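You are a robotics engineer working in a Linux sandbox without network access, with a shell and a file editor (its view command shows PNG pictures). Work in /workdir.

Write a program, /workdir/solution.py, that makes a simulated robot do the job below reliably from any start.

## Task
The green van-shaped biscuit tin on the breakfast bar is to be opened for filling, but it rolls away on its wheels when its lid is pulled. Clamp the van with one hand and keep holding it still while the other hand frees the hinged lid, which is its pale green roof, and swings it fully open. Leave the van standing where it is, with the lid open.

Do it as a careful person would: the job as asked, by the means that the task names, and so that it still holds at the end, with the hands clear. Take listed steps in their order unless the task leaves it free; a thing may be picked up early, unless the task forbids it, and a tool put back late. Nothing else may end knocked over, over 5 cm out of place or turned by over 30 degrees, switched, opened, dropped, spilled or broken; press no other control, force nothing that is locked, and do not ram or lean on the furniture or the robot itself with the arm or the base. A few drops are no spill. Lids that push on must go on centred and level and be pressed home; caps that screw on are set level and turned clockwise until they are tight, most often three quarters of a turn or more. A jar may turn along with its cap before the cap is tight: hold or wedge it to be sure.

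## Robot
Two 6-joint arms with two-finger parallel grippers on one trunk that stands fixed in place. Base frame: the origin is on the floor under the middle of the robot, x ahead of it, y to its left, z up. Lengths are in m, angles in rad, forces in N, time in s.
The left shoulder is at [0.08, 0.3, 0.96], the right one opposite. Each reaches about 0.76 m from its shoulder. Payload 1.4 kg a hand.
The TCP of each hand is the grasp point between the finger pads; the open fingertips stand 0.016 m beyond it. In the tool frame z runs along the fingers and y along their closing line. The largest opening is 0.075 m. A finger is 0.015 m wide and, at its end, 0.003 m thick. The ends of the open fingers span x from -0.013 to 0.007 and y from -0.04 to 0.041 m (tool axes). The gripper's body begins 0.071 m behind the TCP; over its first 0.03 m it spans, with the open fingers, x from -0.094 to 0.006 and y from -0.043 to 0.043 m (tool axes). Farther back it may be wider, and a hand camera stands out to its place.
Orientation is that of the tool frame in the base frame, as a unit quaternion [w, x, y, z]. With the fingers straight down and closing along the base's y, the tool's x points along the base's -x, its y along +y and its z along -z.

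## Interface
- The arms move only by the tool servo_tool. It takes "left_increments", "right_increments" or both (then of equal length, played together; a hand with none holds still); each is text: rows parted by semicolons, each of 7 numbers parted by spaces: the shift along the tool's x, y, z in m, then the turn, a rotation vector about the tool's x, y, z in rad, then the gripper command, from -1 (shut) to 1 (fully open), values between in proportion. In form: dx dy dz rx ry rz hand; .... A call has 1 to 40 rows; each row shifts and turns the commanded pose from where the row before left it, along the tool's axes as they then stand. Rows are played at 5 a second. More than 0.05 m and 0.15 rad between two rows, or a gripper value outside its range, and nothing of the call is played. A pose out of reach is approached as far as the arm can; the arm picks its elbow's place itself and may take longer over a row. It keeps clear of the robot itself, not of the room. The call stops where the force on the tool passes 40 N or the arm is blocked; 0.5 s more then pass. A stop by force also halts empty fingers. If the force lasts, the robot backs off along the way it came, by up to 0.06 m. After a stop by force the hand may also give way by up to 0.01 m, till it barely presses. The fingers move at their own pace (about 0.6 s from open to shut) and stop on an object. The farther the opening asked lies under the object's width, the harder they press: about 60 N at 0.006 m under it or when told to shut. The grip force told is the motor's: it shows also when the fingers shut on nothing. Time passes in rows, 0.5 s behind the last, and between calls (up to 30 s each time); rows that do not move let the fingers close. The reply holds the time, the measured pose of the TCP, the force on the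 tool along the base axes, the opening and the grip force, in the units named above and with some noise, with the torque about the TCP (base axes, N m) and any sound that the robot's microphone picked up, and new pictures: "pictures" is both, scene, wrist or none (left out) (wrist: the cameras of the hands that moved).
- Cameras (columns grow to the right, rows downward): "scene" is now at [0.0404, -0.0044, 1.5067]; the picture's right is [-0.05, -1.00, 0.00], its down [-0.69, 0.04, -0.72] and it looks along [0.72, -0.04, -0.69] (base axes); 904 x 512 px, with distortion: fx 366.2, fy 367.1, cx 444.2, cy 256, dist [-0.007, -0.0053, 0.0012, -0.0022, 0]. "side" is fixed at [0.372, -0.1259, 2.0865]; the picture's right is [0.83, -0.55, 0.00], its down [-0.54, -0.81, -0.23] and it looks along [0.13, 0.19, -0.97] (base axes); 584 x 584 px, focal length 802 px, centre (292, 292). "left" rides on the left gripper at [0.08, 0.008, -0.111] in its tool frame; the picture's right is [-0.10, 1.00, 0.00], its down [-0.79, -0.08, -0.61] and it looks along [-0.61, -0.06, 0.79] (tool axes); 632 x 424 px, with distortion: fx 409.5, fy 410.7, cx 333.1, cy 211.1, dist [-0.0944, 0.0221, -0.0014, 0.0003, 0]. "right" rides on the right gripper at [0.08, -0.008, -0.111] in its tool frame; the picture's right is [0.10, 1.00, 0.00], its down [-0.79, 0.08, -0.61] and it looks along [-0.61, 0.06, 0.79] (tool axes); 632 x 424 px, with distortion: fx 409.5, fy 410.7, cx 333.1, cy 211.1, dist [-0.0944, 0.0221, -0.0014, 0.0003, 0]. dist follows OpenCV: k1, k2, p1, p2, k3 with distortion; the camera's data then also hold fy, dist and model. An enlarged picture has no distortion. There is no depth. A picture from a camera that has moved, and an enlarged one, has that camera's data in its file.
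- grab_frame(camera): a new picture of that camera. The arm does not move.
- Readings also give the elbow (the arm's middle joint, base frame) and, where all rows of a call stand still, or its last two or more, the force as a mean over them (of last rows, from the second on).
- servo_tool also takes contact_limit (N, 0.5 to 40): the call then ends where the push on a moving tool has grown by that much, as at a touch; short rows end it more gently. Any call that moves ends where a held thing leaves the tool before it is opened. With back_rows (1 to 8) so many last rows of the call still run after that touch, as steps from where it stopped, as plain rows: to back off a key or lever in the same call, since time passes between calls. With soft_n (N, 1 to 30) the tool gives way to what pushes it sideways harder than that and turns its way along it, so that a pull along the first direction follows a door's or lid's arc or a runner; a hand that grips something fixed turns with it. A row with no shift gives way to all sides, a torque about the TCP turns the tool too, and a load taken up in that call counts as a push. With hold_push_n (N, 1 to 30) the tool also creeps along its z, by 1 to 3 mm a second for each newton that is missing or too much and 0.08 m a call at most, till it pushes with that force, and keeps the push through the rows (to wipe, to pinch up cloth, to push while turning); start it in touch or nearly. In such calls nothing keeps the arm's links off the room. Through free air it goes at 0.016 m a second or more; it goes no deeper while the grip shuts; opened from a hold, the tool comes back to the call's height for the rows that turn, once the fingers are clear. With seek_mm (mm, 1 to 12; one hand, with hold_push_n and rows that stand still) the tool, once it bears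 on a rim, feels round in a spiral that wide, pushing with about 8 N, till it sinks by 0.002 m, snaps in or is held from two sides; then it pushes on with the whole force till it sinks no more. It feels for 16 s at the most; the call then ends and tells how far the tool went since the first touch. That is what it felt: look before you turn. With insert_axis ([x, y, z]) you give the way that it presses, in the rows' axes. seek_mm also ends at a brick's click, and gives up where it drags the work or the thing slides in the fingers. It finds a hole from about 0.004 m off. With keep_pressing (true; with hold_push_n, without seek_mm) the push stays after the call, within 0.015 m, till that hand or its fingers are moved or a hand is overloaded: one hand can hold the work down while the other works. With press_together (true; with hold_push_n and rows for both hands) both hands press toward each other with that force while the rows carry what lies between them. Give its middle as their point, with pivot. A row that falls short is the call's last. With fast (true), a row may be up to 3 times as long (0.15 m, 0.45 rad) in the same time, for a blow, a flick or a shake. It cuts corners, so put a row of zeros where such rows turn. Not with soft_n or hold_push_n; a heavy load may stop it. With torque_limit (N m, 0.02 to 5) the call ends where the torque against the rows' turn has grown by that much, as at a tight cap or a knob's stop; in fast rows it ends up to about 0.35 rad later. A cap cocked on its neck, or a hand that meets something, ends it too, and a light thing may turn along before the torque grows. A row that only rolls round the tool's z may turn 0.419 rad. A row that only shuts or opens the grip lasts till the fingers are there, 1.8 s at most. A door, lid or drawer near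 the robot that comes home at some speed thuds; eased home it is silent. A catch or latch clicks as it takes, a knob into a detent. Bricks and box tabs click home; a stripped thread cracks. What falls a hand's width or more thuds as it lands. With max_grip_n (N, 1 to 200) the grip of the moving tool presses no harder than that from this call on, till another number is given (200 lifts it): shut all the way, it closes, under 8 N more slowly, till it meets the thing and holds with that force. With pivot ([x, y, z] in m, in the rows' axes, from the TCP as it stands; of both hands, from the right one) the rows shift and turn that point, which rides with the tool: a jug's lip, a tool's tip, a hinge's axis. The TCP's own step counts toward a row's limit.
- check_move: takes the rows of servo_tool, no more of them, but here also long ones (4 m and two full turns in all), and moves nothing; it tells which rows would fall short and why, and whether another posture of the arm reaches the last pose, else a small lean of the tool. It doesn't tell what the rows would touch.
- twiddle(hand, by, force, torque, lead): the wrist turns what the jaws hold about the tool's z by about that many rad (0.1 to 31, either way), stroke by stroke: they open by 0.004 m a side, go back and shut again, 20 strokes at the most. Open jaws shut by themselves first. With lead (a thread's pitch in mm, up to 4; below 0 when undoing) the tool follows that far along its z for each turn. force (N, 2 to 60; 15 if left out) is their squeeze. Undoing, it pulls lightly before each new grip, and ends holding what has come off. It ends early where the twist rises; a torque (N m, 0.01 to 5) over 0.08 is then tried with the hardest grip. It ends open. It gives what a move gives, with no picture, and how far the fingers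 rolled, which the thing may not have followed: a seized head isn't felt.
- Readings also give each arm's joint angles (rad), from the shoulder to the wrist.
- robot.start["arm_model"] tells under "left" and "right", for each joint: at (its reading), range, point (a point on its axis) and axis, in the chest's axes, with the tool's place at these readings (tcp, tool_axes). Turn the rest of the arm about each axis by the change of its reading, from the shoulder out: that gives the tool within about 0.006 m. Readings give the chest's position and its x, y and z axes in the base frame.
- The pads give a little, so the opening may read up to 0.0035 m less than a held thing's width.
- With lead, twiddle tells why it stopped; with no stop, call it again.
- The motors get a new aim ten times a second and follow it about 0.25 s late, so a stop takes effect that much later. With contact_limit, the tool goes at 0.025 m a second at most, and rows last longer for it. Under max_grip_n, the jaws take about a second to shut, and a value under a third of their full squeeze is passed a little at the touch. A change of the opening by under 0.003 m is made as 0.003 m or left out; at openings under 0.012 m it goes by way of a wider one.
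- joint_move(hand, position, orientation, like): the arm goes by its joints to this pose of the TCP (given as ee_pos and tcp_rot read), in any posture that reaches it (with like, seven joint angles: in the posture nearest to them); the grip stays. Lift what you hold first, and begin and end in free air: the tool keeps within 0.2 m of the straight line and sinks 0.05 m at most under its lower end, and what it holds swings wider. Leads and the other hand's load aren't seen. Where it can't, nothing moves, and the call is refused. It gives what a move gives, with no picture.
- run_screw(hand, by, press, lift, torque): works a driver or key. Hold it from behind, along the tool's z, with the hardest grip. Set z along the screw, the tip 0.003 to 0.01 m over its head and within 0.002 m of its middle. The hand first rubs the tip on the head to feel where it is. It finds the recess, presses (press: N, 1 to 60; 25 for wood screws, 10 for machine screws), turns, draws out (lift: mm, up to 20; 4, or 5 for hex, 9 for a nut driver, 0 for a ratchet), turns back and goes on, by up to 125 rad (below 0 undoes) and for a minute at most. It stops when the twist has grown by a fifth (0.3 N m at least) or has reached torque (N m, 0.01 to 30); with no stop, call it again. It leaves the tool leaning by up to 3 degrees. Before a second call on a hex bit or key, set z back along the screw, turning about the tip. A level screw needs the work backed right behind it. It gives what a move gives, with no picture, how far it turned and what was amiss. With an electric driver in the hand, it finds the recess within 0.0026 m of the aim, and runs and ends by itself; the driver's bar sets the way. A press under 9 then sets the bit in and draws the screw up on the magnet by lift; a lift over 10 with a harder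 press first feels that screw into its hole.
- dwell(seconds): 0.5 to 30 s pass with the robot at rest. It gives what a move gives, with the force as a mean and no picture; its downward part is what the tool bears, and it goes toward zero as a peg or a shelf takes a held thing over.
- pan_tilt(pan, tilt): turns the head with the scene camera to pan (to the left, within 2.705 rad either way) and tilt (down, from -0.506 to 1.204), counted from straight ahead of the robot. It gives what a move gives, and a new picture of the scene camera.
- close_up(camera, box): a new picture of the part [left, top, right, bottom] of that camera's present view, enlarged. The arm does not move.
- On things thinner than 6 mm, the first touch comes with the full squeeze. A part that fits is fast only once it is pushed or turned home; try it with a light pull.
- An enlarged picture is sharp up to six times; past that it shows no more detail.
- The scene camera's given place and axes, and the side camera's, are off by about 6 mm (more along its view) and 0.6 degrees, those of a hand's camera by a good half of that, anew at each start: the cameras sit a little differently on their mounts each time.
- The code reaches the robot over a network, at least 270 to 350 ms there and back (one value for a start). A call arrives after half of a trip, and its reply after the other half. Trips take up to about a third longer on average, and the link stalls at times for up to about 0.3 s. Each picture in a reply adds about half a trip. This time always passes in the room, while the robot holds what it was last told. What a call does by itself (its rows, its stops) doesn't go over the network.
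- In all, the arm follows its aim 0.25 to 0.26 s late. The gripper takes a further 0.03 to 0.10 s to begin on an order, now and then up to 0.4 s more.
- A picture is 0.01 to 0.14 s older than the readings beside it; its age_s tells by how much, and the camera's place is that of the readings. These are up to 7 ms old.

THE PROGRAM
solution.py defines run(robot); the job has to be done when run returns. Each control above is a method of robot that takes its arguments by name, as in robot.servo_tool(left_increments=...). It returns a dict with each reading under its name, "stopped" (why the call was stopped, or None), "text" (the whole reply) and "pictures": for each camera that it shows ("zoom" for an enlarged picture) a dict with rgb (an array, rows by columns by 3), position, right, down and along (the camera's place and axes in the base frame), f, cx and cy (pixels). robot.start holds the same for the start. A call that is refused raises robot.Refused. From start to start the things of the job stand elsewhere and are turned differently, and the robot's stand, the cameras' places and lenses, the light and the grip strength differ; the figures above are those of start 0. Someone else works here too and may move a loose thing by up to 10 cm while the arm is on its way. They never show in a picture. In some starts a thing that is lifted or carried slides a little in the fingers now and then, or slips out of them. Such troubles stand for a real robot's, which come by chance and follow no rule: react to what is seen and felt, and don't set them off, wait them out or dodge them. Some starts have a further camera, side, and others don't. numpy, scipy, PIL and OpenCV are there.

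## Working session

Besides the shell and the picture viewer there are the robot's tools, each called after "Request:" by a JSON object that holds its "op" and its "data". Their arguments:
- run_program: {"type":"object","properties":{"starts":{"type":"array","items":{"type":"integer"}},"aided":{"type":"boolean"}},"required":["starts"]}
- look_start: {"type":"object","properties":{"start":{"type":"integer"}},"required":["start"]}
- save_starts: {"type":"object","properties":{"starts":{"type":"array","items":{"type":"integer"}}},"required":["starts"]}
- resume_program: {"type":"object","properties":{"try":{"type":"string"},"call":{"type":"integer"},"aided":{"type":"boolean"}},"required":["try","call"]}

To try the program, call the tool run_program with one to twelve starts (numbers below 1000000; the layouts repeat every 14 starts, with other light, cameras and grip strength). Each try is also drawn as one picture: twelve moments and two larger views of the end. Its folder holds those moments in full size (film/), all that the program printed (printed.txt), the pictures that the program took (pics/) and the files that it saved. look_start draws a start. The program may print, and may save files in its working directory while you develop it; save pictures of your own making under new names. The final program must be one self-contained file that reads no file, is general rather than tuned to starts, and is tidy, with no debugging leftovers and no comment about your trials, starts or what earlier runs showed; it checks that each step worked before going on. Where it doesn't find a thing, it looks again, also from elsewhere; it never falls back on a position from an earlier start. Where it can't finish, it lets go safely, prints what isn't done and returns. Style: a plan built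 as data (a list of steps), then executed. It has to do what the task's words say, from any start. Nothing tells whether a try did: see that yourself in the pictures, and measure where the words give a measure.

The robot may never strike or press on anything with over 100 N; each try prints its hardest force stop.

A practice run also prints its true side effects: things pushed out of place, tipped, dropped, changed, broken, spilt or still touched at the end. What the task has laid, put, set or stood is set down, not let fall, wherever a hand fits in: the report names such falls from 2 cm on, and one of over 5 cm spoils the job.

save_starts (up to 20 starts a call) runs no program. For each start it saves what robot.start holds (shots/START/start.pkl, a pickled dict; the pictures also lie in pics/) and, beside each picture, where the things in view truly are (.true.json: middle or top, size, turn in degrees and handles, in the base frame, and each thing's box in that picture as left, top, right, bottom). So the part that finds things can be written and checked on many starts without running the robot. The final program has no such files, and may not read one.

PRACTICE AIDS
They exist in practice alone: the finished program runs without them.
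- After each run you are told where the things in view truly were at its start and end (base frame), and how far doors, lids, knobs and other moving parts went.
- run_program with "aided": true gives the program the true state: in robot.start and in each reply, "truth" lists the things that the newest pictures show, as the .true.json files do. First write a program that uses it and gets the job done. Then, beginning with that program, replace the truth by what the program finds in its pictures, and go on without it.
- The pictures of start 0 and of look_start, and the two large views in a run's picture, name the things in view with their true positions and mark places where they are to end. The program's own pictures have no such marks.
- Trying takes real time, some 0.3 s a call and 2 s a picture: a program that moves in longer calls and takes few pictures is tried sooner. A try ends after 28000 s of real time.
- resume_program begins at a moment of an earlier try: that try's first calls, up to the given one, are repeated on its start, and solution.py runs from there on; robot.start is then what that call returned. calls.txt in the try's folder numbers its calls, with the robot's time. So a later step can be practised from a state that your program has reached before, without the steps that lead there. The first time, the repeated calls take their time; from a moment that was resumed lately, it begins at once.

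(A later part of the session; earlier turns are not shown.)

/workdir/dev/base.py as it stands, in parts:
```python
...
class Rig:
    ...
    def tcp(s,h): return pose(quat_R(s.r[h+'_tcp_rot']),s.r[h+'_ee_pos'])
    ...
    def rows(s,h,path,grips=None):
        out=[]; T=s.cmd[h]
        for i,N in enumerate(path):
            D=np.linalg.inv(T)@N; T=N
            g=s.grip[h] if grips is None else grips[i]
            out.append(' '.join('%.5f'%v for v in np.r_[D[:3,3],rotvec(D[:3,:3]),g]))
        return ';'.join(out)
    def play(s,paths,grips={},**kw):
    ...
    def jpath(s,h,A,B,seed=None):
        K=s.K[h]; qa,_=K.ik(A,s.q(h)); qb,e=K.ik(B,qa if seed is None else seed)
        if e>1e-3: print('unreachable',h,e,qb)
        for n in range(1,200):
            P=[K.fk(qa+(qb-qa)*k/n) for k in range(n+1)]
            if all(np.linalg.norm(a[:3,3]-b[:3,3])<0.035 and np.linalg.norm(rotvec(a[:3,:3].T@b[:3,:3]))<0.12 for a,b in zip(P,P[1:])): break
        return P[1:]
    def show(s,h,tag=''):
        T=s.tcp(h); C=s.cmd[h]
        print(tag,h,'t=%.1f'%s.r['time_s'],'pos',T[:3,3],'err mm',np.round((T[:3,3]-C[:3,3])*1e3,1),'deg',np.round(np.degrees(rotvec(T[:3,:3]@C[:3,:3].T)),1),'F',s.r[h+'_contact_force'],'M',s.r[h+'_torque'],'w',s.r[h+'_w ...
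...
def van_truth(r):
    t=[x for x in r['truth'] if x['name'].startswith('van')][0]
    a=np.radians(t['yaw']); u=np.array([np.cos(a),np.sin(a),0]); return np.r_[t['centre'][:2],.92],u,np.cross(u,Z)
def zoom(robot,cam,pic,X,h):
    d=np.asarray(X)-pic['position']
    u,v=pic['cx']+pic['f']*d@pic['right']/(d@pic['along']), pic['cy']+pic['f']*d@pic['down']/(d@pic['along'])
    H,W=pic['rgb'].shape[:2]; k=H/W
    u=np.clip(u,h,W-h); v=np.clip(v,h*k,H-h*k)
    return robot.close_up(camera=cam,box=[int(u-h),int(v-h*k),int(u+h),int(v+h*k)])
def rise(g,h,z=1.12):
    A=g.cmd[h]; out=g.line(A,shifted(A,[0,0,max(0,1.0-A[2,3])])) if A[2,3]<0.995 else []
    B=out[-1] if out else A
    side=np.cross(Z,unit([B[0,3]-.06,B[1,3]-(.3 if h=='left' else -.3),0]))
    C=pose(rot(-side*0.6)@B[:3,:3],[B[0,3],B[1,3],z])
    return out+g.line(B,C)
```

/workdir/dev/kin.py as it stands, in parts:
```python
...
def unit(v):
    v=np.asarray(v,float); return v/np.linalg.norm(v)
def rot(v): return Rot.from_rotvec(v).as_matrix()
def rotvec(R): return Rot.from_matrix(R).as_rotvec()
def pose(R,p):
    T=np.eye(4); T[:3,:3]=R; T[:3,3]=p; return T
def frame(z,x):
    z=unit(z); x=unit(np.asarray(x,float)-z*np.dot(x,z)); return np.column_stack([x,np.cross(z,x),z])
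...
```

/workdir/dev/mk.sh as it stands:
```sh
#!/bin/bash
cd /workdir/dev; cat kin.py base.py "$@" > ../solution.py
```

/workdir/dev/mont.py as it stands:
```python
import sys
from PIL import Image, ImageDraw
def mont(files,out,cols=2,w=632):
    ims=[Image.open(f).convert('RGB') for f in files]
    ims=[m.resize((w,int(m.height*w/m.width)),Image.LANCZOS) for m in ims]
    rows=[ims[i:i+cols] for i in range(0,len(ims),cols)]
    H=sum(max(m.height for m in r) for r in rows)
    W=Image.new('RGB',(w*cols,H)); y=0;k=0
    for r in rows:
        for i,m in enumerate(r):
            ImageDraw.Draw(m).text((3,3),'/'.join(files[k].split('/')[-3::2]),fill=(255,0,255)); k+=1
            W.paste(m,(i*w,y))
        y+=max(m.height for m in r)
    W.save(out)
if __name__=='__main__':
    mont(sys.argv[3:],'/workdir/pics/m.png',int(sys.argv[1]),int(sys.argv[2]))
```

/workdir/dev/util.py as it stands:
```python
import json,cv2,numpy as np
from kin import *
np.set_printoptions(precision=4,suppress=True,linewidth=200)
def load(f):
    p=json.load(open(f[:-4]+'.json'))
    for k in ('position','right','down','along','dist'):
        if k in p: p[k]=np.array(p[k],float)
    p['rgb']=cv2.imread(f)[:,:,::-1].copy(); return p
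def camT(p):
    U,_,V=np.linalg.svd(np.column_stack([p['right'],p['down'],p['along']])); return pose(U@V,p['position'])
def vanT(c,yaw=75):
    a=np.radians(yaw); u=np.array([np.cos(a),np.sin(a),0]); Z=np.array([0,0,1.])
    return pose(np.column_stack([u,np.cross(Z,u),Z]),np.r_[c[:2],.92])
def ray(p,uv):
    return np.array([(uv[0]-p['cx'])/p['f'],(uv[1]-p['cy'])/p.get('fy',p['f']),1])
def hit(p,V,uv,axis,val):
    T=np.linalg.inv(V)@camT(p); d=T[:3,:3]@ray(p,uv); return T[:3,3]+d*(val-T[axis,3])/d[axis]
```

View /workdir/pics/m.png

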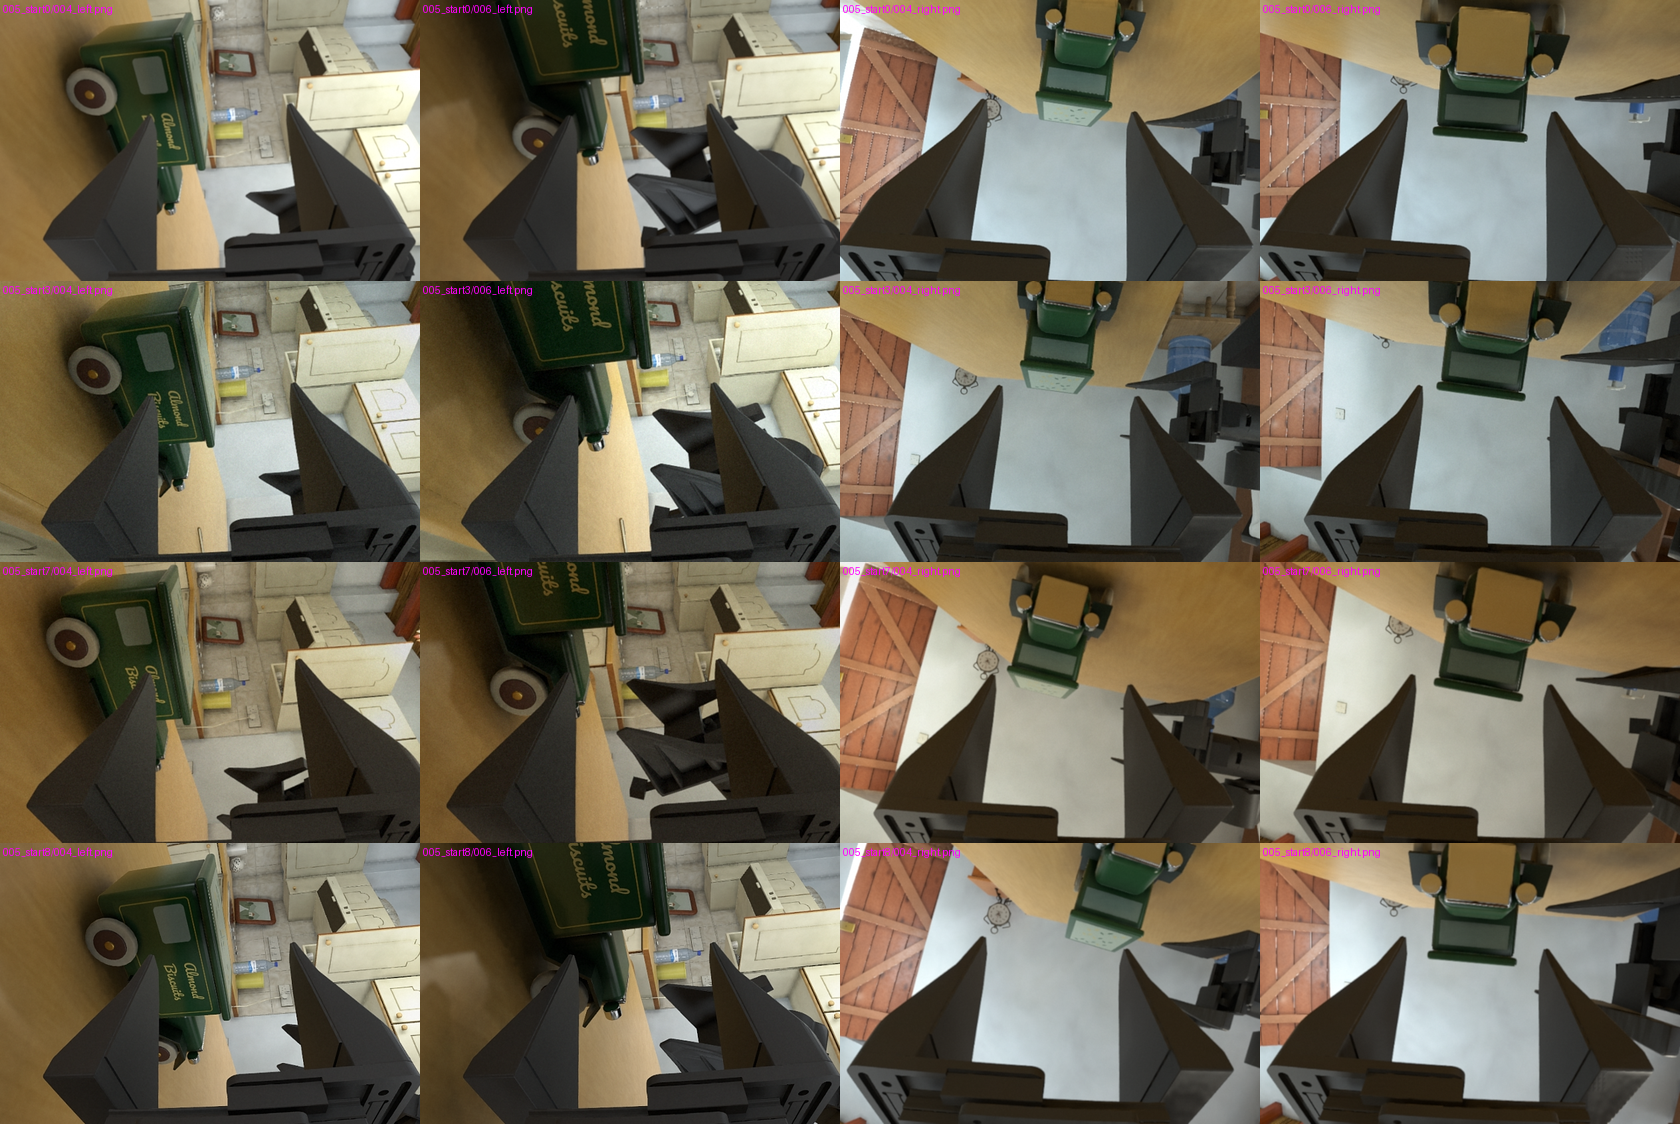

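```bash
cd /workdir/dev; cat > fit0.py <<'E'
from util import *
PAR=dict(lx0=-34.,lx1=102.,ly=42.,lz0=96.5,lz1=105.,lr=3.,
 bx0=-28.,bx1=100.,by=39.,bz0=18.,bz1=96.,br=3.,
 nx0=-94.,ny=26.,nz0=20.,nz1=68.,nr=8.,
 px0=-21.5,px1=93.,py=33.,
 fx0=-21.,fx1=92.,fz0=27.,fz1=83.,
 wx0=56.,wx1=87.,wz0=54.,wz1=78.,
 sy=31.,sz0=70.,sz1=90.,
 ax0=-70.6,ax1=64.,az=21.,ay=50.,ar=13.,
 hx=-100.,hy=33.,hz=55.,hr=7.,
 gx=-97.,gy=20.,gz0=24.,gz1=64.)
X,Y,Z=np.eye(3)
def marks(M,eye,fixed=None):
    """rows: point(3) tangent(3) toward-bright(3) ridge(1)"""
    out=[]; g=lambda *k:[M[a] if a[0]!='-' else -M[a[1:]] for a in k]
    def seg(a,b,bright,ridge=0,n=12,face=None,trim=.08):
        a=np.array(a,float);b=np.array(b,float)
        P=a+(b-a)*np.linspace(trim,1-trim,n)[:,None]
        ok=np.ones(n) if face is None else (unitr(eye-P)@face>0.2)
        out.append(np.column_stack([P,np.tile(unit(b-a),(n,1)),np.tile(bright,(n,1)),np.full(n,ridge),ok]))
    def rect(c,face,ridge=0,n=(16,8),trim=.1):
        c=np.array(c,float); m=c.mean(0)
        for i in range(4):
            a,b=c[i],c[(i+1)%4]; seg(a,b,unit(m-(a+b)/2),ridge,n[i%2],face,trim)
    def circ(c,r,face,sign,n=20):
        e=np.cross(face,Z); t=np.linspace(0,2*np.pi,n,endpoint=False)[:,None]; d=np.cos(t)*e+np.sin(t)*Z
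        P=c+r*d; out.append(np.column_stack([P,np.cross(face,d),sign*d,np.zeros(n),unitr(eye-P)@face>0.3]))
    boxes=[(np.array(g('lx0','-ly','lz0')),np.array(g('lx1','ly','lz1')),M['lr']),
           (np.array(g('bx0','-by','bz0')),np.array(g('bx1','by','bz1')),M['br']),
           (np.array(g('nx0','-ny','nz0')),np.array([M['bx0']+4,M['ny'],M['nz1']]),M['nr'])]
    for bi,(lo,hi,r) in enumerate(boxes):
        for k in range(3):
            i,j=(k+1)%3,(k+2)%3
            n=[[16,10,3],[12,8,10],[8,8,6]][bi][k]
            for si in (-1,1):
                for sj in (-1,1):
                    P=np.zeros((n,3)); P[:,k]=np.linspace(lo[k]+r,hi[k]-r,n+2)[1:-1]
                    P[:,i]=hi[i]-r if si>0 else lo[i]+r; P[:,j]=hi[j]-r if sj>0 else lo[j]+r
                    N=unitr(np.cross(np.eye(3)[k],eye-P)); N*=np.sign(N[:,i]*si+N[:,j]*sj)[:,None]
                    ok=(N[:,i]*si>-0.03)&(N[:,j]*sj>-0.03)
                    if bi>0: ok&=P[:,2]>(50 if bi==2 or P[0,0]<0 else 40)
                    Q=P+r*N
                    for bj,(l2,h2,r2) in enumerate(boxes):
                        if bj!=bi: ok&=~crosses(eye,eye+(Q-eye)*3,l2-1,h2+1)
                    out.append(np.column_stack([Q,np.tile(np.eye(3)[k],(n,1)),N,np.zeros(n),ok]))
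    nb=sum(len(o) for o in out)
    rect([g('px0','py','lz1'),g('px1','py','lz1'),g('px1','-py','lz1'),g('px0','-py','lz1')],Z,n=(20,12))
    rect([g('bx0','sy','sz0'),g('bx0','-sy','sz0'),g('bx0','-sy','sz1'),g('bx0','sy','sz1')],-X,n=(12,6))
    rect([g('gx','gy','gz0'),g('gx','-gy','gz0'),g('gx','-gy','gz1'),g('gx','gy','gz1')],-X,n=(8,8))
    for s in (1,-1):
        S=np.array([1,s,1])
        rect(np.array([g('fx0','by','fz0'),g('fx1','by','fz0'),g('fx1','by','fz1'),g('fx0','by','fz1')])*S,s*Y,1,n=(28,14),trim=.05)
        rect(np.array([g('wx0','by','wz0'),g('wx1','by','wz0'),g('wx1','by','wz1'),g('wx0','by','wz1')])*S,s*Y,n=(6,5),trim=.18)
        for a in ('ax0','ax1'): circ(np.array(g(a,'ay','az'))*S,M['ar'],s*Y,1)
        circ(np.array(g('hx','hy','hz'))*S,M['hr'],-X,-1,12)
    A=np.vstack(out)
    if fixed is not None: return A[fixed]
    ok=A[:,10]>0
    for lo,hi,r in boxes: ok[nb:]&=~crosses(eye,A[nb:,:3],lo+.8,hi-.8)
    for s in (1,-1):
        ok&=~((np.hypot(A[:,0]-M['ax1'],A[:,2]-21)<24)&(A[:,9]>0))
    return A[ok],np.flatnonzero(ok)
def unitr(v): return v/np.linalg.norm(v,axis=-1,keepdims=True)
def crosses(a,B,lo,hi):
    d=B-a; d=np.where(np.abs(d)<1e-9,1e-9,d); t0=(lo-a)/d; t1=(hi-a)/d
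    return np.maximum(np.minimum(t0,t1).max(1),0)<np.minimum(np.maximum(t0,t1).min(1),1)
class View:
    def __init__(s,p):
        s.K=np.array([[p['f'],0,p['cx']],[0,p.get('fy',p['f']),p['cy']],[0,0,1.]])
        rgb=p['rgb']
        if 'dist' in p: rgb=cv2.undistort(rgb,s.K,np.array(p['dist'],float))
        s.rgb=rgb; s.L=cv2.GaussianBlur(np.sqrt(rgb[:,:,0].astype(np.float32)+6),(0,0),0.8); s.T=camT(p); s.h,s.w=s.L.shape
    def px(s,C,P):
        c=(P-C[:3,3])@C[:3,:3]; return c[:,:2]/c[:,2:]*np.diag(s.K)[:2]+s.K[:2,2]
    def lay(s,C,A):
        p=s.px(C,A[:,:3]); t=unitr(s.px(C,A[:,:3]+.1*A[:,3:6])-p); n=np.column_stack([-t[:,1],t[:,0]])
        n*=np.sign(((s.px(C,A[:,:3]+.1*A[:,6:9])-p)*n).sum(1))[:,None]
        return p,t,n
    def search(s,p,t,n,ridge,R,lw):
        k=np.arange(-R-4,R+4.01,.5)
        pr=0
        for a in (-2,0,2):
            q=(p+a*t)[:,None]+k[None,:,None]*n[:,None]
            pr=pr+cv2.remap(s.L,q[...,0].astype(np.float32),q[...,1].astype(np.float32),cv2.INTER_LINEAR,borderMode=cv2.BORDER_REPLICATE)/3
        m=len(k); c=slice(8,m-8)
        step=pr[:,11:m-5]-pr[:,5:m-11]
        w=int(np.clip(lw*2+3,4,8))
        rid=2*(pr[:,c]-np.maximum(pr[:,8-w:m-8-w],pr[:,8+w:m-8+w]))*0+(2*pr[:,c]-pr[:,8-w:m-8-w]-pr[:,8+w:m-8+w])-0.5*np.abs(pr[:,8-w:m-8-w]-pr[:,8+w:m-8+w])
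        resp=np.where(ridge[:,None]>0,rid,step); k=k[c]
        peak=np.zeros_like(resp); mid=resp[:,1:-1]; peak[:,1:-1]=np.where((mid>resp[:,:-2])&(mid>=resp[:,2:]),mid,0)
        i=np.clip((np.minimum(peak,2.5)*np.exp(-.7*(k/R)**2)).argmax(1),1,len(k)-2); r=np.arange(len(i))
        a,b,c=resp[r,i-1],resp[r,i],resp[r,i+1]
        off=k[i]+.5*np.clip(.5*(a-c)/np.minimum(a-2*b+c,-1e-6),-1,1)
        inside=(p>4).all(1)&(p[:,0]<s.w-5)&(p[:,1]<s.h-5)
        return off,np.clip((peak[r,i]-.3)/.7,0,1)*inside,inside
def moved(C,x,about):
    R=rot(x[3:]); return pose(R@C[:3,:3],about+R@(C[:3,3]-about)+x[:3])
def refine(v,M,C,radii=(10,7,5,4,3,3),C0=None,sig=(30,.1)):
    about=np.array([0,0,60.]); 
    for R in radii:
        A,idx=marks(M,C[:3,3]); p,t,n=v.lay(C,A)
        scale=v.K[0,0]/np.linalg.norm(C[:3,3]-about)
        off,wt,ins=v.search(p,t,n,A[:,9],R,scale*1.0)
        J=np.column_stack([((v.px(moved(C,np.eye(6)[i]*e,about),A[:,:3])-p)*n).sum(1)/e for i,e in enumerate([.01]*3+[1e-4]*3)])
        x=np.zeros(6); Pr=np.diag([sig[0]**-2.]*3+[sig[1]**-2.]*3)*9
        for it in range(6):
            w=wt/(1+((off-J@x)/max(.7,R/4))**2)**(1 if it<3 else 2)
            x=np.linalg.solve(J.T@(J*w[:,None])+Pr,J.T@(w*off))
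        C=moved(C,x,about)
    res=off-J@x
    return C,dict(idx=idx,target=p+off[:,None]*n,n=n,wt=wt,res=res,ins=ins,score=(wt*(np.abs(res)<1.5)).sum(),N=ins.sum())
def coarse(v,M,C,span=90,top=6):
    k=3; L=cv2.resize(v.L,None,fx=1/k,fy=1/k,interpolation=cv2.INTER_AREA)
    gx,gy=[cv2.Sobel(L,cv2.CV_32F,*d)/4 for d in ((1,0),(0,1))]
    S=span//k; pad=2*S+40
    maps=[]
    for a in np.arange(16)*np.pi/8:
        c,s=np.cos(a),np.sin(a); g=np.clip(gx*c+gy*s-np.abs(gy*c-gx*s),0,1.5)
        maps.append(np.pad(cv2.GaussianBlur(cv2.dilate(g,np.ones((2,2))),(0,0),.8),pad))
    cands=[]; about=np.array([0,0,60.])
    for roll in (-.1,-.05,0,.05,.1):
        for sc in (.9,.95,1,1.05,1.1):
            d=C[:3,3]-about; H=moved(C,np.r_[d*(sc-1),unit(d)*roll],about)
            A,_=marks(M,H[:3,3]); p,t,n=v.lay(H,A)
            o=np.round(np.arctan2(n[:,1],n[:,0])/(np.pi/8)).astype(int)%16; q=np.round((p-1)/k).astype(int)+pad
            acc=np.zeros((2*S+1,2*S+1),np.float32)
            for (x,y),oi,rd in zip(q,o,A[:,9]):
                if x<S or y<S or x>=maps[0].shape[1]-S-1 or y>=maps[0].shape[0]-S-1: continue
                acc+=maps[oi][y-S:y+S+1,x-S:x+S+1]*(.5 if rd else 1)
                if rd: acc+=maps[(oi+8)%16][y-S:y+S+1,x-S:x+S+1]*.5
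            y,x=np.unravel_index(acc.argmax(),acc.shape)
            c=v.px(H,about[None])[0]; Ki=np.linalg.inv(v.K)
            a=unit(Ki@np.r_[c,1]); b=unit(Ki@np.r_[c+k*np.array([x-S,y-S]),1])
            cands.append((acc.max(),pose(H[:3,:3]@rot(np.cross(b,a)),H[:3,3])))
    return [c[1] for c in sorted(cands,key=lambda c:-c[0])[:top]]
def draw(v,M,C,info=None,sc=1):
    im=cv2.resize(v.rgb,None,fx=sc,fy=sc,interpolation=cv2.INTER_CUBIC) if sc!=1 else v.rgb.copy()
    A,_=marks(M,C[:3,3]); p=v.px(C,A[:,:3])
    for q in p:
        if np.abs(q).max()<3000: cv2.circle(im,tuple(np.round(((q+.5)*sc-.5)*16).astype(int)),20,(255,0,255),-1,cv2.LINE_AA,4)
    return im
def camvan(v,V):
    C=np.linalg.inv(V)@v.T; C[:3,3]*=1e3; return C
CEN={0:(.571,.016),3:(.504,.002),7:(.631,.002),8:(.571,-.032),12:(.621,-.073)}
E
cat > c1.py <<'E'
from fit0 import *
import pickle,time
from PIL import Image
M=dict(PAR); data=[]
for s,c in CEN.items():
    for f in ('001_zoom','002_zoom','004_left','004_right','006_left','006_right','007_zoom','008_zoom','009_zoom'):
        fn=f'../runs/005_start{s}/pics/{f}.png'; v=View(load(fn)); C0=camvan(v,vanT(c))
        t=time.time()
        C,info=max((refine(v,M,C) for C in coarse(v,M,C0,span=120 if f in('007_zoom','008_zoom') else 90)),key=lambda r:r[1]['score'])
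        print(s,f,round(info['score']),info['N'],np.round(C[:3,3]-C0[:3,3]),np.round(np.degrees(rotvec(C[:3,:3]@C0[:3,:3].T)),1),round(time.time()-t,1))
        data.append((fn,C)); 
        if s==3: Image.fromarray(draw(v,M,C)).save(f'/tmp/o_{f}.png')
pickle.dump(data,open('c1.pkl','wb'))
E
python3 c1.py; python3 mont.py 3 560 /tmp/o_00[1-9]*.png
```

```text
0 001_zoom 131 250 [  3. -11.   4.] [ 1.2  0.4 -0.1] 0.4
0 002_zoom 93 109 [32.  3. 10.] [-0.1  1.5 -0.5] 0.3
0 004_left 85 184 [  2.  14. -17.] [-3.5  0.6  2. ] 0.4
0 004_right 121 178 [11.  5.  2.] [-1.9  2.8 -0.1] 0.4
0 006_left 58 96 [-5. 24. -5.] [-2.1  1.8  4.7] 0.4
0 006_right 61 118 [20.  1. -3.] [ 0.4  1.9 -0.2] 0.3
0 007_zoom 56 86 [-7.  1. -1.] [-1.9 -0.6  2.5] 0.4
0 008_zoom 52 129 [12.  7.  6.] [ 1.3  4.5 -2. ] 0.4
0 009_zoom 132 251 [ 14. -10.   6.] [ 1.2  1.1 -0.7] 0.4
3 001_zoom 100 215 [13.  5.  6.] [ 1.2  0.6 -0. ] 0.4
3 002_zoom 151 206 [ 36. -15.  14.] [ 1.5  1.9 -0. ] 0.4
3 004_left 95 181 [  8.  -3. -22.] [-3.4 -0.4 -1.5] 0.4
3 004_right 116 168 [ -1. -10.   4.] [ 0.6 -1.4  0.8] 0.4
3 006_left 64 98 [-12.  21.  -4.] [-1.5 -0.3  7.7] 0.4
3 006_right 104 150 [-5. -1. 14.] [-2.9  1.2 -0.1] 0.3
3 007_zoom 51 77 [ -1. -19.  -4.] [-0.9 -2.  -0.3] 0.4
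3 008_zoom 92 152 [-5. -1. 14.] [-2.9  1.2 -0.1] 0.3
3 009_zoom 98 208 [ 10. -17.   7.] [3.  0.2 0.2] 0.4
7 001_zoom 144 251 [6. 3. 3.] [ 0.2 -0.6 -0. ] 0.4
7 002_zoom 111 180 [-44.  56. -57.] [-2.8 -3.7 -0.6] 0.4
7 004_left 96 182 [-0. 24. -8.] [-4.7  1.8  0.8] 0.4
7 004_right 93 152 [  1. -13.   5.] [-6.5  3.9  4.2] 0.4
7 006_left 65 90 [-16.  27.  -8.] [-5.1  3.6  5.6] 0.4
7 006_right 93 161 [ 6. -9.  9.] [-5.3  5.4  1.5] 0.3
7 007_zoom 48 83 [-11.  -1.  -3.] [-3.9  2.2  1.4] 0.4
7 008_zoom 87 161 [-3.  4.  7.] [-5.3  5.3 -1.1] 0.4
7 009_zoom 144 250 [21.  4.  5.] [ 0.2  0.1 -0.9] 0.4
8 001_zoom 131 251 [-29.  26.   9.] [-1.3 -0.8  1. ] 0.4
8 002_zoom 152 206 [ 34. -28.  19.] [ 1.4  1.8 -0.1] 0.4
8 004_left 111 184 [  5.  -5. -22.] [-0.6 -2.3  0.8] 0.4
8 004_right 108 167 [ 6. -1.  1.] [ 2.9 -0.9 -0.3] 0.4
8 006_left 52 88 [ -9. -12.   1.] [ 2.2 -5.6  3.9] 0.4
8 006_right 59 119 [-1.  2.  9.] [-2.7 -0.7  0.9] 0.4
8 007_zoom 48 73 [ -3. -21.  -5.] [ 2.  -3.6  1.2] 0.4
8 008_zoom 52 122 [-0. 12. 15.] [-0.1  0.8 -1.8] 0.4
8 009_zoom 138 251 [-26.  27.   9.] [-1.3 -0.7  0.8] 0.4
12 001_zoom 154 264 [-14.  37. -40.] [-4.2 -0.2  1. ] 0.4
12 002_zoom 157 249 [  5. -31.  28.] [ 1.6  0.6 -0.1] 0.4
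12 004_left 88 181 [  2.   9. -15.] [-3.7  0.3 -0.1] 0.4
12 004_right 94 150 [6. 3. 1.] [ 0.1  2.9 -0.3] 0.4
12 006_left 55 90 [-5. 19. -8.] [-2.6  2.2  3.1] 0.4
12 006_right 59 118 [ 8.  3. -8.] [ 2.3  2.3 -0.2] 0.4
12 007_zoom 49 92 [-4. 18. -8.] [-2.6  2.2  2.8] 0.4
12 008_zoom 57 120 [-0. 11. -4.] [ 3.4  3.1 -2.1] 0.4
12 009_zoom 159 264 [-10.  37. -42.] [-4.3 -0.1  0.9] 0.4
```

View /workdir/pics/m.png

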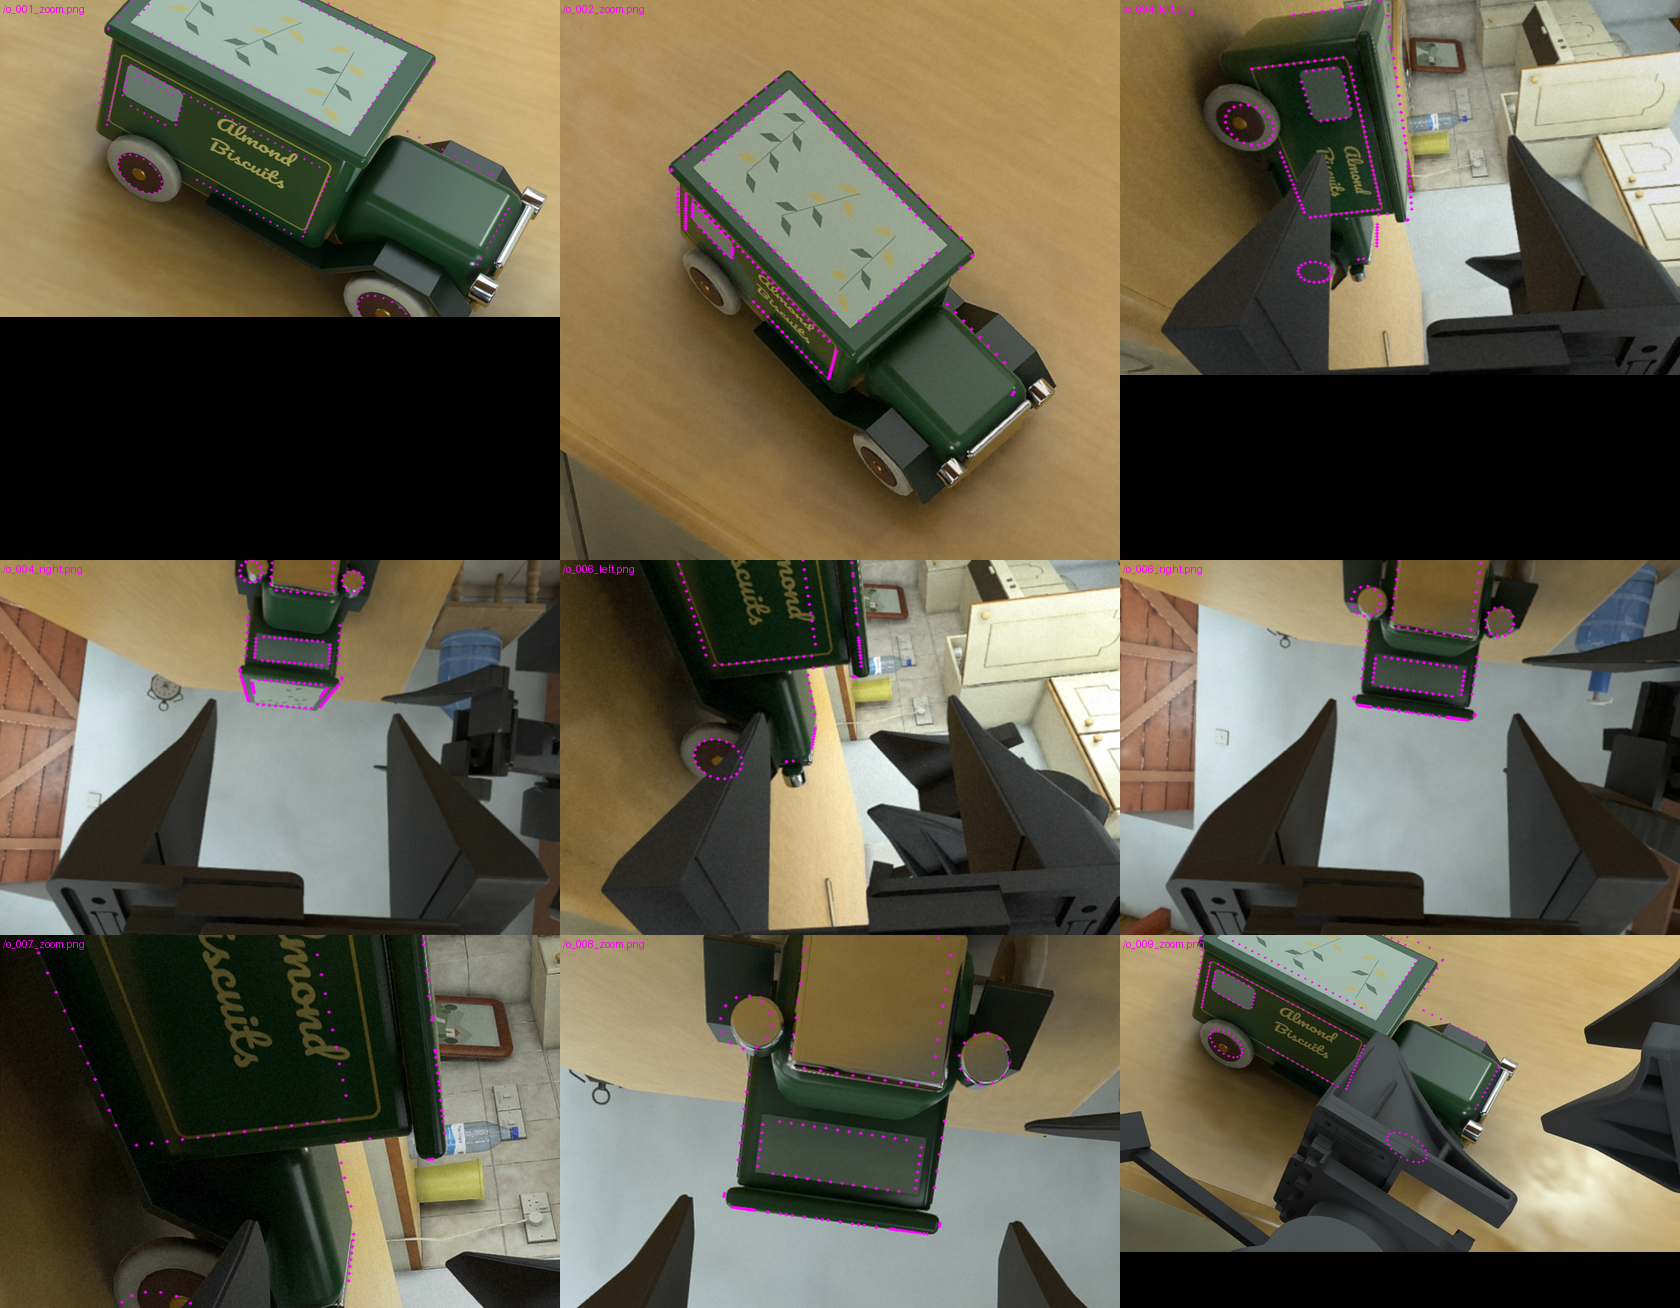

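```bash
cd /workdir/dev; cat > c2.py <<'E'
from fit0 import *
import pickle,time,sys
from PIL import Image
M=dict(PAR); M.update(fz0=32,fz1=87,wz0=58,wz1=82,ly=41.5,by=38,nz1=66,ny=25,ay=47,hy=31,hz=54,gx=-97,gy=21,nx0=-95)
if len(sys.argv)>1: M=pickle.load(open('M.pkl','rb'))
V=[]
for s,c in CEN.items():
    for f in ('001_zoom','002_zoom','004_left','004_right','006_left','006_right','007_zoom','008_zoom','009_zoom'):
        v=View(load(f'../runs/005_start{s}/pics/{f}.png')); v.C0=camvan(v,vanT(c)); v.name=(s,f)
        v.fixed=f in('001_zoom','002_zoom','009_zoom'); V.append(v)
keys=[k for k in M if k not in('bz0','bz1','nz0')]
M0=dict(M); about=np.array([0,0,60.])
for outer in range(4):
    for v in V:
        v.C,_=max((refine(v,M,C,sig=(30,.01) if v.fixed else (30,.1)) for C in coarse(v,M,v.C0,span=120 if v.name[1] in('007_zoom','008_zoom') else 90,top=4)),key=lambda r:r[1]['score'])
    for R in ((12,8,6,4) if outer<2 else (6,4,3)):
        n=len(keys); H=np.zeros((n+6*len(V),)*2); rows=[]
        for i,v in enumerate(V):
            A,idx=marks(M,v.C[:3,3]); p,t,nn=v.lay(v.C,A); sc=v.K[0,0]/np.linalg.norm(v.C[:3,3]-about)
            off,wt,ins=v.search(p,t,nn,A[:,9],R*max(1,sc/3),sc)
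            J=np.zeros((len(p),len(H)))
            for j,e in enumerate([.01]*3+[1e-4]*3): J[:,n+6*i+j]=((v.px(moved(v.C,np.eye(6)[j]*e,about),A[:,:3])-p)*nn).sum(1)/e
            for j,k in enumerate(keys):
                M2=dict(M); M2[k]+=.01; J[:,j]=((v.px(v.C,marks(M2,v.C[:3,3],idx)[:,:3])-p)*nn).sum(1)/.01
            rows.append((J,off,wt)); v.score=((wt*(np.abs(off)<1.5)).sum(),ins.sum())
        J=np.vstack([r[0] for r in rows]); off=np.concatenate([r[1] for r in rows]); wt=np.concatenate([r[2] for r in rows])
        PJ=[];Pb=[]
        def pri(d,val,s):
            r=np.zeros(len(H)); cur=0
            for k,c in d.items(): r[keys.index(k)]=c; cur+=c*M[k]
            PJ.append(r/s); Pb.append((val-cur)/s)
        for k in keys: pri({k:1},M[k],3)
        pri({'az':1},21,.01); pri({'ax0':1},-70.6,.1); pri({'ax1':1},64,.1)
        for i,v in enumerate(V):
            x0=np.r_[np.zeros(3),rotvec(v.C0[:3,:3]@v.C[:3,:3].T)]
            for j in range(6):
                s=[100,.004 if v.fixed else .03][j//3]; r=np.zeros(len(H)); r[n+6*i+j]=1/s; PJ.append(r); Pb.append(x0[j]/s)
        PJ=np.array(PJ);Pb=np.array(Pb); x=np.zeros(len(H))
        for it in range(6):
            w=wt/(1+((off-J@x)/max(.7,R/4))**2)**(1 if it<3 else 2)
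            x=np.linalg.solve(J.T@(J*w[:,None])+PJ.T@PJ,J.T@(w*off)+PJ.T@Pb)
        for j,k in enumerate(keys): M[k]+=x[j]
        for i,v in enumerate(V): v.C=moved(v.C,x[n+6*i:n+6*i+6],about)
    print({k:round(float(M[k]),1) for k in keys},sum(v.score[0] for v in V))
pickle.dump(M,open('M.pkl','wb'))
for v in V:
    if v.name[0] in(3,12): print(v.name,round(v.score[0]),v.score[1],np.round(v.C[:3,3]-v.C0[:3,3]),np.round(np.degrees(rotvec(v.C[:3,:3]@v.C0[:3,:3].T)),1))
    if v.name[0]==3: Image.fromarray(draw(v,M,v.C)).save(f'/tmp/o_{v.name[1]}.png')
E
time python3 c2.py; python3 mont.py 3 560 /tmp/o_00{1,4,7,8}*.png  /tmp/o_006_left.png
```

```text
{'lx0': -35.1, 'lx1': 103.1, 'ly': 42.1, 'lz0': 97.0, 'lz1': 105.0, 'lr': 3.6, 'bx0': -29.9, 'bx1': 99.1, 'by': 39.8, 'br': 5.5, 'nx0': -100.8, 'ny': 27.2, 'nz1': 66.7, 'nr': 15.4, 'px0': -22.8, 'px1': 92.8, 'py': 33.3, 'fx0': -21.4, 'fx1': 90.9, 'fz0': 34.9, 'fz1': 88.7, 'wx0': 55.1, 'wx1': 86.7, 'wz0': 60.5, 'wz1': 84.4, 'sy': 32.6, 'sz0': 67.4, 'sz1': 90.3, 'ax0': -70.5, 'ax1': 63.9, 'az': 21.0, 'ay': 48.9, 'ar': 13.5, 'hx': -110.6, 'hy': 30.9, 'hz': 55.8, 'hr': 7.1, 'gx': -105.9, 'gy': 21.9, 'gz0': 22.5, 'gz1': 65.4} 6770.374
{'lx0': -35.1, 'lx1': 103.2, 'ly': 42.1, 'lz0': 97.5, 'lz1': 105.3, 'lr': 3.6, 'bx0': -30.0, 'bx1': 99.3, 'by': 39.8, 'br': 5.5, 'nx0': -100.9, 'ny': 27.4, 'nz1': 66.8, 'nr': 15.6, 'px0': -22.9, 'px1': 92.9, 'py': 33.3, 'fx0': -21.4, 'fx1': 91.1, 'fz0': 35.1, 'fz1': 89.0, 'wx0': 55.1, 'wx1': 86.8, 'wz0': 60.7, 'wz1': 84.6, 'sy': 32.6, 'sz0': 67.8, 'sz1': 90.7, 'ax0': -70.6, 'ax1': 64.0, 'az': 21.0, 'ay': 48.7, 'ar': 13.5, 'hx': -112.0, 'hy': 30.7, 'hz': 57.3, 'hr': 7.0, 'gx': -106.9, 'gy': 21.8, 'gz0': 23.9, 'gz1': 66.8} 6905.3096
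{'lx0': -35.1, 'lx1': 103.1, 'ly': 42.1, 'lz0': 97.0, 'lz1': 105.0, 'lr': 3.6, 'bx0': -29.8, 'bx1': 99.0, 'by': 39.8, 'br': 5.1, 'nx0': -100.8, 'ny': 27.2, 'nz1': 66.4, 'nr': 14.6, 'px0': -22.8, 'px1': 92.8, 'py': 33.3, 'fx0': -21.4, 'fx1': 91.0, 'fz0': 34.9, 'fz1': 88.7, 'wx0': 55.1, 'wx1': 86.7, 'wz0': 60.5, 'wz1': 84.3, 'sy': 32.6, 'sz0': 67.5, 'sz1': 90.3, 'ax0': -70.5, 'ax1': 63.9, 'az': 21.0, 'ay': 48.8, 'ar': 13.5, 'hx': -111.5, 'hy': 30.8, 'hz': 56.1, 'hr': 7.0, 'gx': -105.9, 'gy': 21.8, 'gz0': 22.6, 'gz1': 65.4} 6753.199
{'lx0': -35.1, 'lx1': 103.1, 'ly': 42.1, 'lz0': 97.2, 'lz1': 105.1, 'lr': 3.5, 'bx0': -30.0, 'bx1': 99.3, 'by': 39.8, 'br': 5.8, 'nx0': -100.8, 'ny': 27.1, 'nz1': 66.3, 'nr': 14.3, 'px0': -22.8, 'px1': 92.8, 'py': 33.3, 'fx0': -21.4, 'fx1': 91.0, 'fz0': 35.0, 'fz1': 88.8, 'wx0': 55.1, 'wx1': 86.7, 'wz0': 60.5, 'wz1': 84.4, 'sy': 32.6, 'sz0': 67.7, 'sz1': 90.5, 'ax0': -70.5, 'ax1': 63.9, 'az': 21.0, 'ay': 48.8, 'ar': 13.5, 'hx': -111.3, 'hy': 30.8, 'hz': 56.5, 'hr': 7.0, 'gx': -106.3, 'gy': 21.8, 'gz0': 23.1, 'gz1': 66.0} 6796.5225
(3, '001_zoom') 214 214 [ 5. 10.  1.] [ 0.6 -0.1  0.1]
(3, '002_zoom') 193 209 [ 4.  5. -1.] [ 0.1 -0.1  0.2]
(3, '004_left') 130 182 [ 6. -6. -1.] [ 0.3 -1.2 -1.3]
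(3, '004_right') 160 167 [-8. -6.  8.] [-2.3 -0.8  1.1]
(3, '006_left') 80 93 [ 8. -6. -5.] [-0.9 -1.2 -1.7]
(3, '006_right') 140 162 [-11.  -5.  14.] [-2.9  1.1  0.6]
(3, '007_zoom') 73 88 [ 9. -6. -5.] [-0.9 -1.2 -1.8]
(3, '008_zoom') 142 164 [-11.  -5.  14.] [-2.9  1.2  0.6]
(3, '009_zoom') 184 212 [ 4. 10.  0.] [ 0.6 -0.1  0.2]
(12, '001_zoom') 259 262 [-2.  1.  5.] [-0.1  0.3  0.3]
(12, '002_zoom') 246 249 [-6.  3.  9.] [-0.   0.1 -0. ]
(12, '004_left') 123 181 [0. 6. 4.] [-0.1 -0.2 -0. ]
(12, '004_right') 136 147 [0. 2. 4.] [ 2.1  3.5 -0.6]
(12, '006_left') 71 85 [ 1.  9. -3.] [-1.9  0.1 -0.3]
(12, '006_right') 139 177 [-8.  5.  5.] [ 2.5  5.7 -0.9]
(12, '007_zoom') 71 84 [ 1.  8. -3.] [-2.   0.  -0.2]
(12, '008_zoom') 161 187 [-7.  5.  6.] [ 2.6  5.8 -0.8]
(12, '009_zoom') 232 262 [-2.  0.  5.] [-0.   0.3  0.3]
real	2m49.373s
user	2m52.117s
sys	0m0.536s
```

View /workdir/pics/m.png

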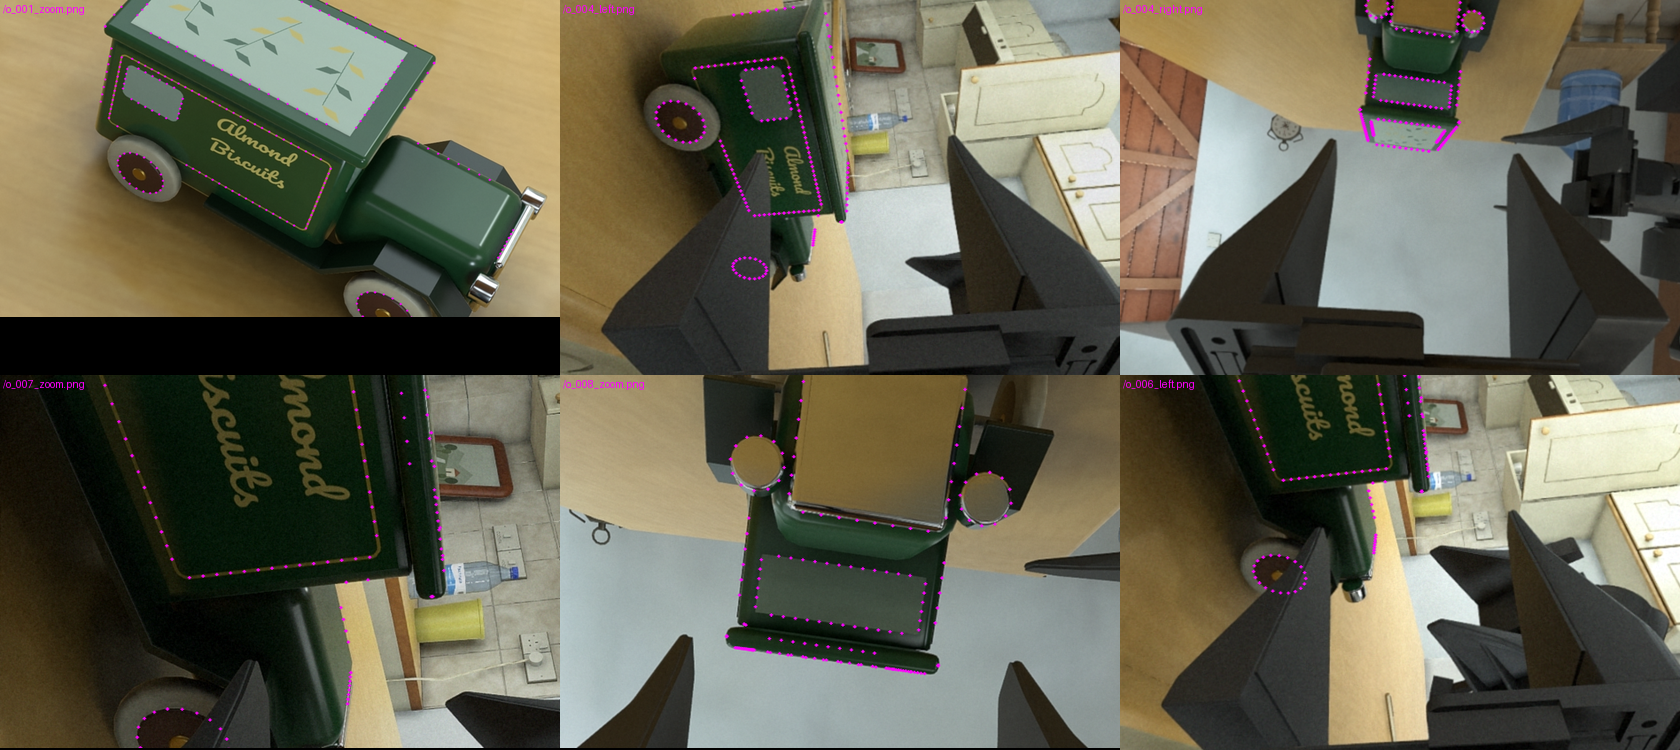

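```bash
cd /workdir/dev; cat > e3.py <<'E'
def run(robot):
    g=Rig(robot); o,u,w=van_truth(robot.start); n=-w
    r=g.play({h:rise(g,h) for h in g.K})
    def RP(x,z,e):
        e=np.radians(e); return pose(frame(u*np.cos(e)-Z*np.sin(e),-Z),o+x*u+z*Z)
    def LP(x,y,z): return pose(frame(w,u),o+x*u+y*n+z*Z)
    r=g.play({'left':g.jpath('left',g.cmd['left'],LP(.16,.06,.16),[0.5,0.2,1.8,-0.5,1.57,-1]),'right':g.jpath('right',g.cmd['right'],RP(-.16,.16,25))},pictures='both')
    zoom(robot,'side',robot.start['pictures']['side'],g.tcp('left')[:3,3]-.03*w-.02*u,65)
    for op in (1,0,-.5,-1):
        r=g.play({'right':[g.cmd['right']]*5},{'right':[op]*5},pictures='wrist'); g.show('right')
        robot.close_up(camera='right',box=[190,110,480,304])
E
./mk.sh e3.py
```

```text
(no output)
```

Request:
{"op": "run_program", "data": {"starts": [3], "aided": true}}

```text
start 3: the program ran to its end; ended at 20 s after 11 calls; force stops 0; side effects: none; picture: runs/006_start3/film.png
truly, at the start (base frame, m): van-shaped biscuit tin middle [0.504, 0.002, 0.977], turned 75.0 degrees; biscuit tin lid middle [0.512, 0.035, 1.021], turned to -0.0 degrees (shut 0.0, open 110.0); front van wheels middle [0.485, -0.066, 0.941], turned to -0.0 degrees (shut 0.0, open 360.0); rear van wheels middle [0.52, 0.064, 0.941], turned to -0.0 degrees (shut 0.0, open 360.0); left bar cupboard left door middle [0.395, 0.317, 0.491], turned to 0.0 degrees (shut 0.0, open 90.0); left bar cupboard right door middle [0.395, -0.069, 0.491], turned to 0.0 degrees (shut 0.0, open 90.0)
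truly, at the end (base frame, m): van-shaped biscuit tin middle [0.504, 0.002, 0.977], turned 75.0 degrees; biscuit tin lid middle [0.512, 0.035, 1.021], turned to -0.0 degrees (shut 0.0, open 110.0); front van wheels middle [0.485, -0.066, 0.941], turned to -0.0 degrees (shut 0.0, open 360.0); rear van wheels middle [0.52, 0.064, 0.941], turned to -0.0 degrees (shut 0.0, open 360.0); ballpoint pen middle [0.449, -0.532, 0.924], turned -130.0 degrees
truly, parts that move: biscuit tin lid turns from 0 (shut) to 110 (open) degrees: -0 at the start, -0 to -0 on the way, -0 at the end; front van wheels turns from 0 (shut) to 360 (open) degrees: -0 at the start, -0 to -0 on the way, -0 at the end; rear van wheels turns from 0 (shut) to 360 (open) degrees: -0 at the start, -0 to -0 on the way, -0 at the end; left bar cupboard left door turns from 0 (shut) to 90 (open) degrees: 0 at the start, 0 to 0 on the way, 0 at the end; left bar cupboard right door turns from 0 (shut) to 90 (open) degrees: 0 at the start, 0 to 0 on the way, 0 at the end
 right t=10.6 pos [ 0.4606 -0.1504  1.0797] err mm [-2.   2.1 -0.3] deg [-0.7  0.5 -0.6] F [-0.7, 0.5, 0.1] M [-0.07, 0.06, -0.02] w 0.0749 0.0
 right t=13.4 pos [ 0.4608 -0.1503  1.0799] err mm [-1.8  2.2 -0.1] deg [-0.3  0.3 -0.2] F [-3.9, 1.4, -1.3] M [-0.08, 0.04, -0.06] w 0.038 0.0
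 right t=16.2 pos [ 0.4619 -0.1498  1.0803] err mm [-0.7  2.7  0.3] deg [-0.2 -0.2 -0.3] F [1.0, -0.3, 0.5] M [-0.01, 0.01, 0.0] w 0.019 0.2
 right t=19.0 pos [ 0.462  -0.15    1.0803] err mm [-0.6  2.5  0.3] deg [-0.3 -0.3 -0.4] F [0.7, 1.0, 0.9] M [0.01, 0.03, -0.01] w 0.0 45.8
```

```bash
cd /workdir/runs/006_start3/pics; ls *.png | tr '\n' ' '; python3 /workdir/dev/mont.py 2 632 $(ls *_zoom.png | sed -n '1p;2p;4p;5p')
```

```text
000_left.png 000_right.png 000_scene.png 000_side.png 002_left.png 002_right.png 002_scene.png 003_zoom.png 004_right.png 005_zoom.png 006_right.png 008_zoom.png 009_right.png 010_zoom.png 011_right.png 013_zoom.png 
```

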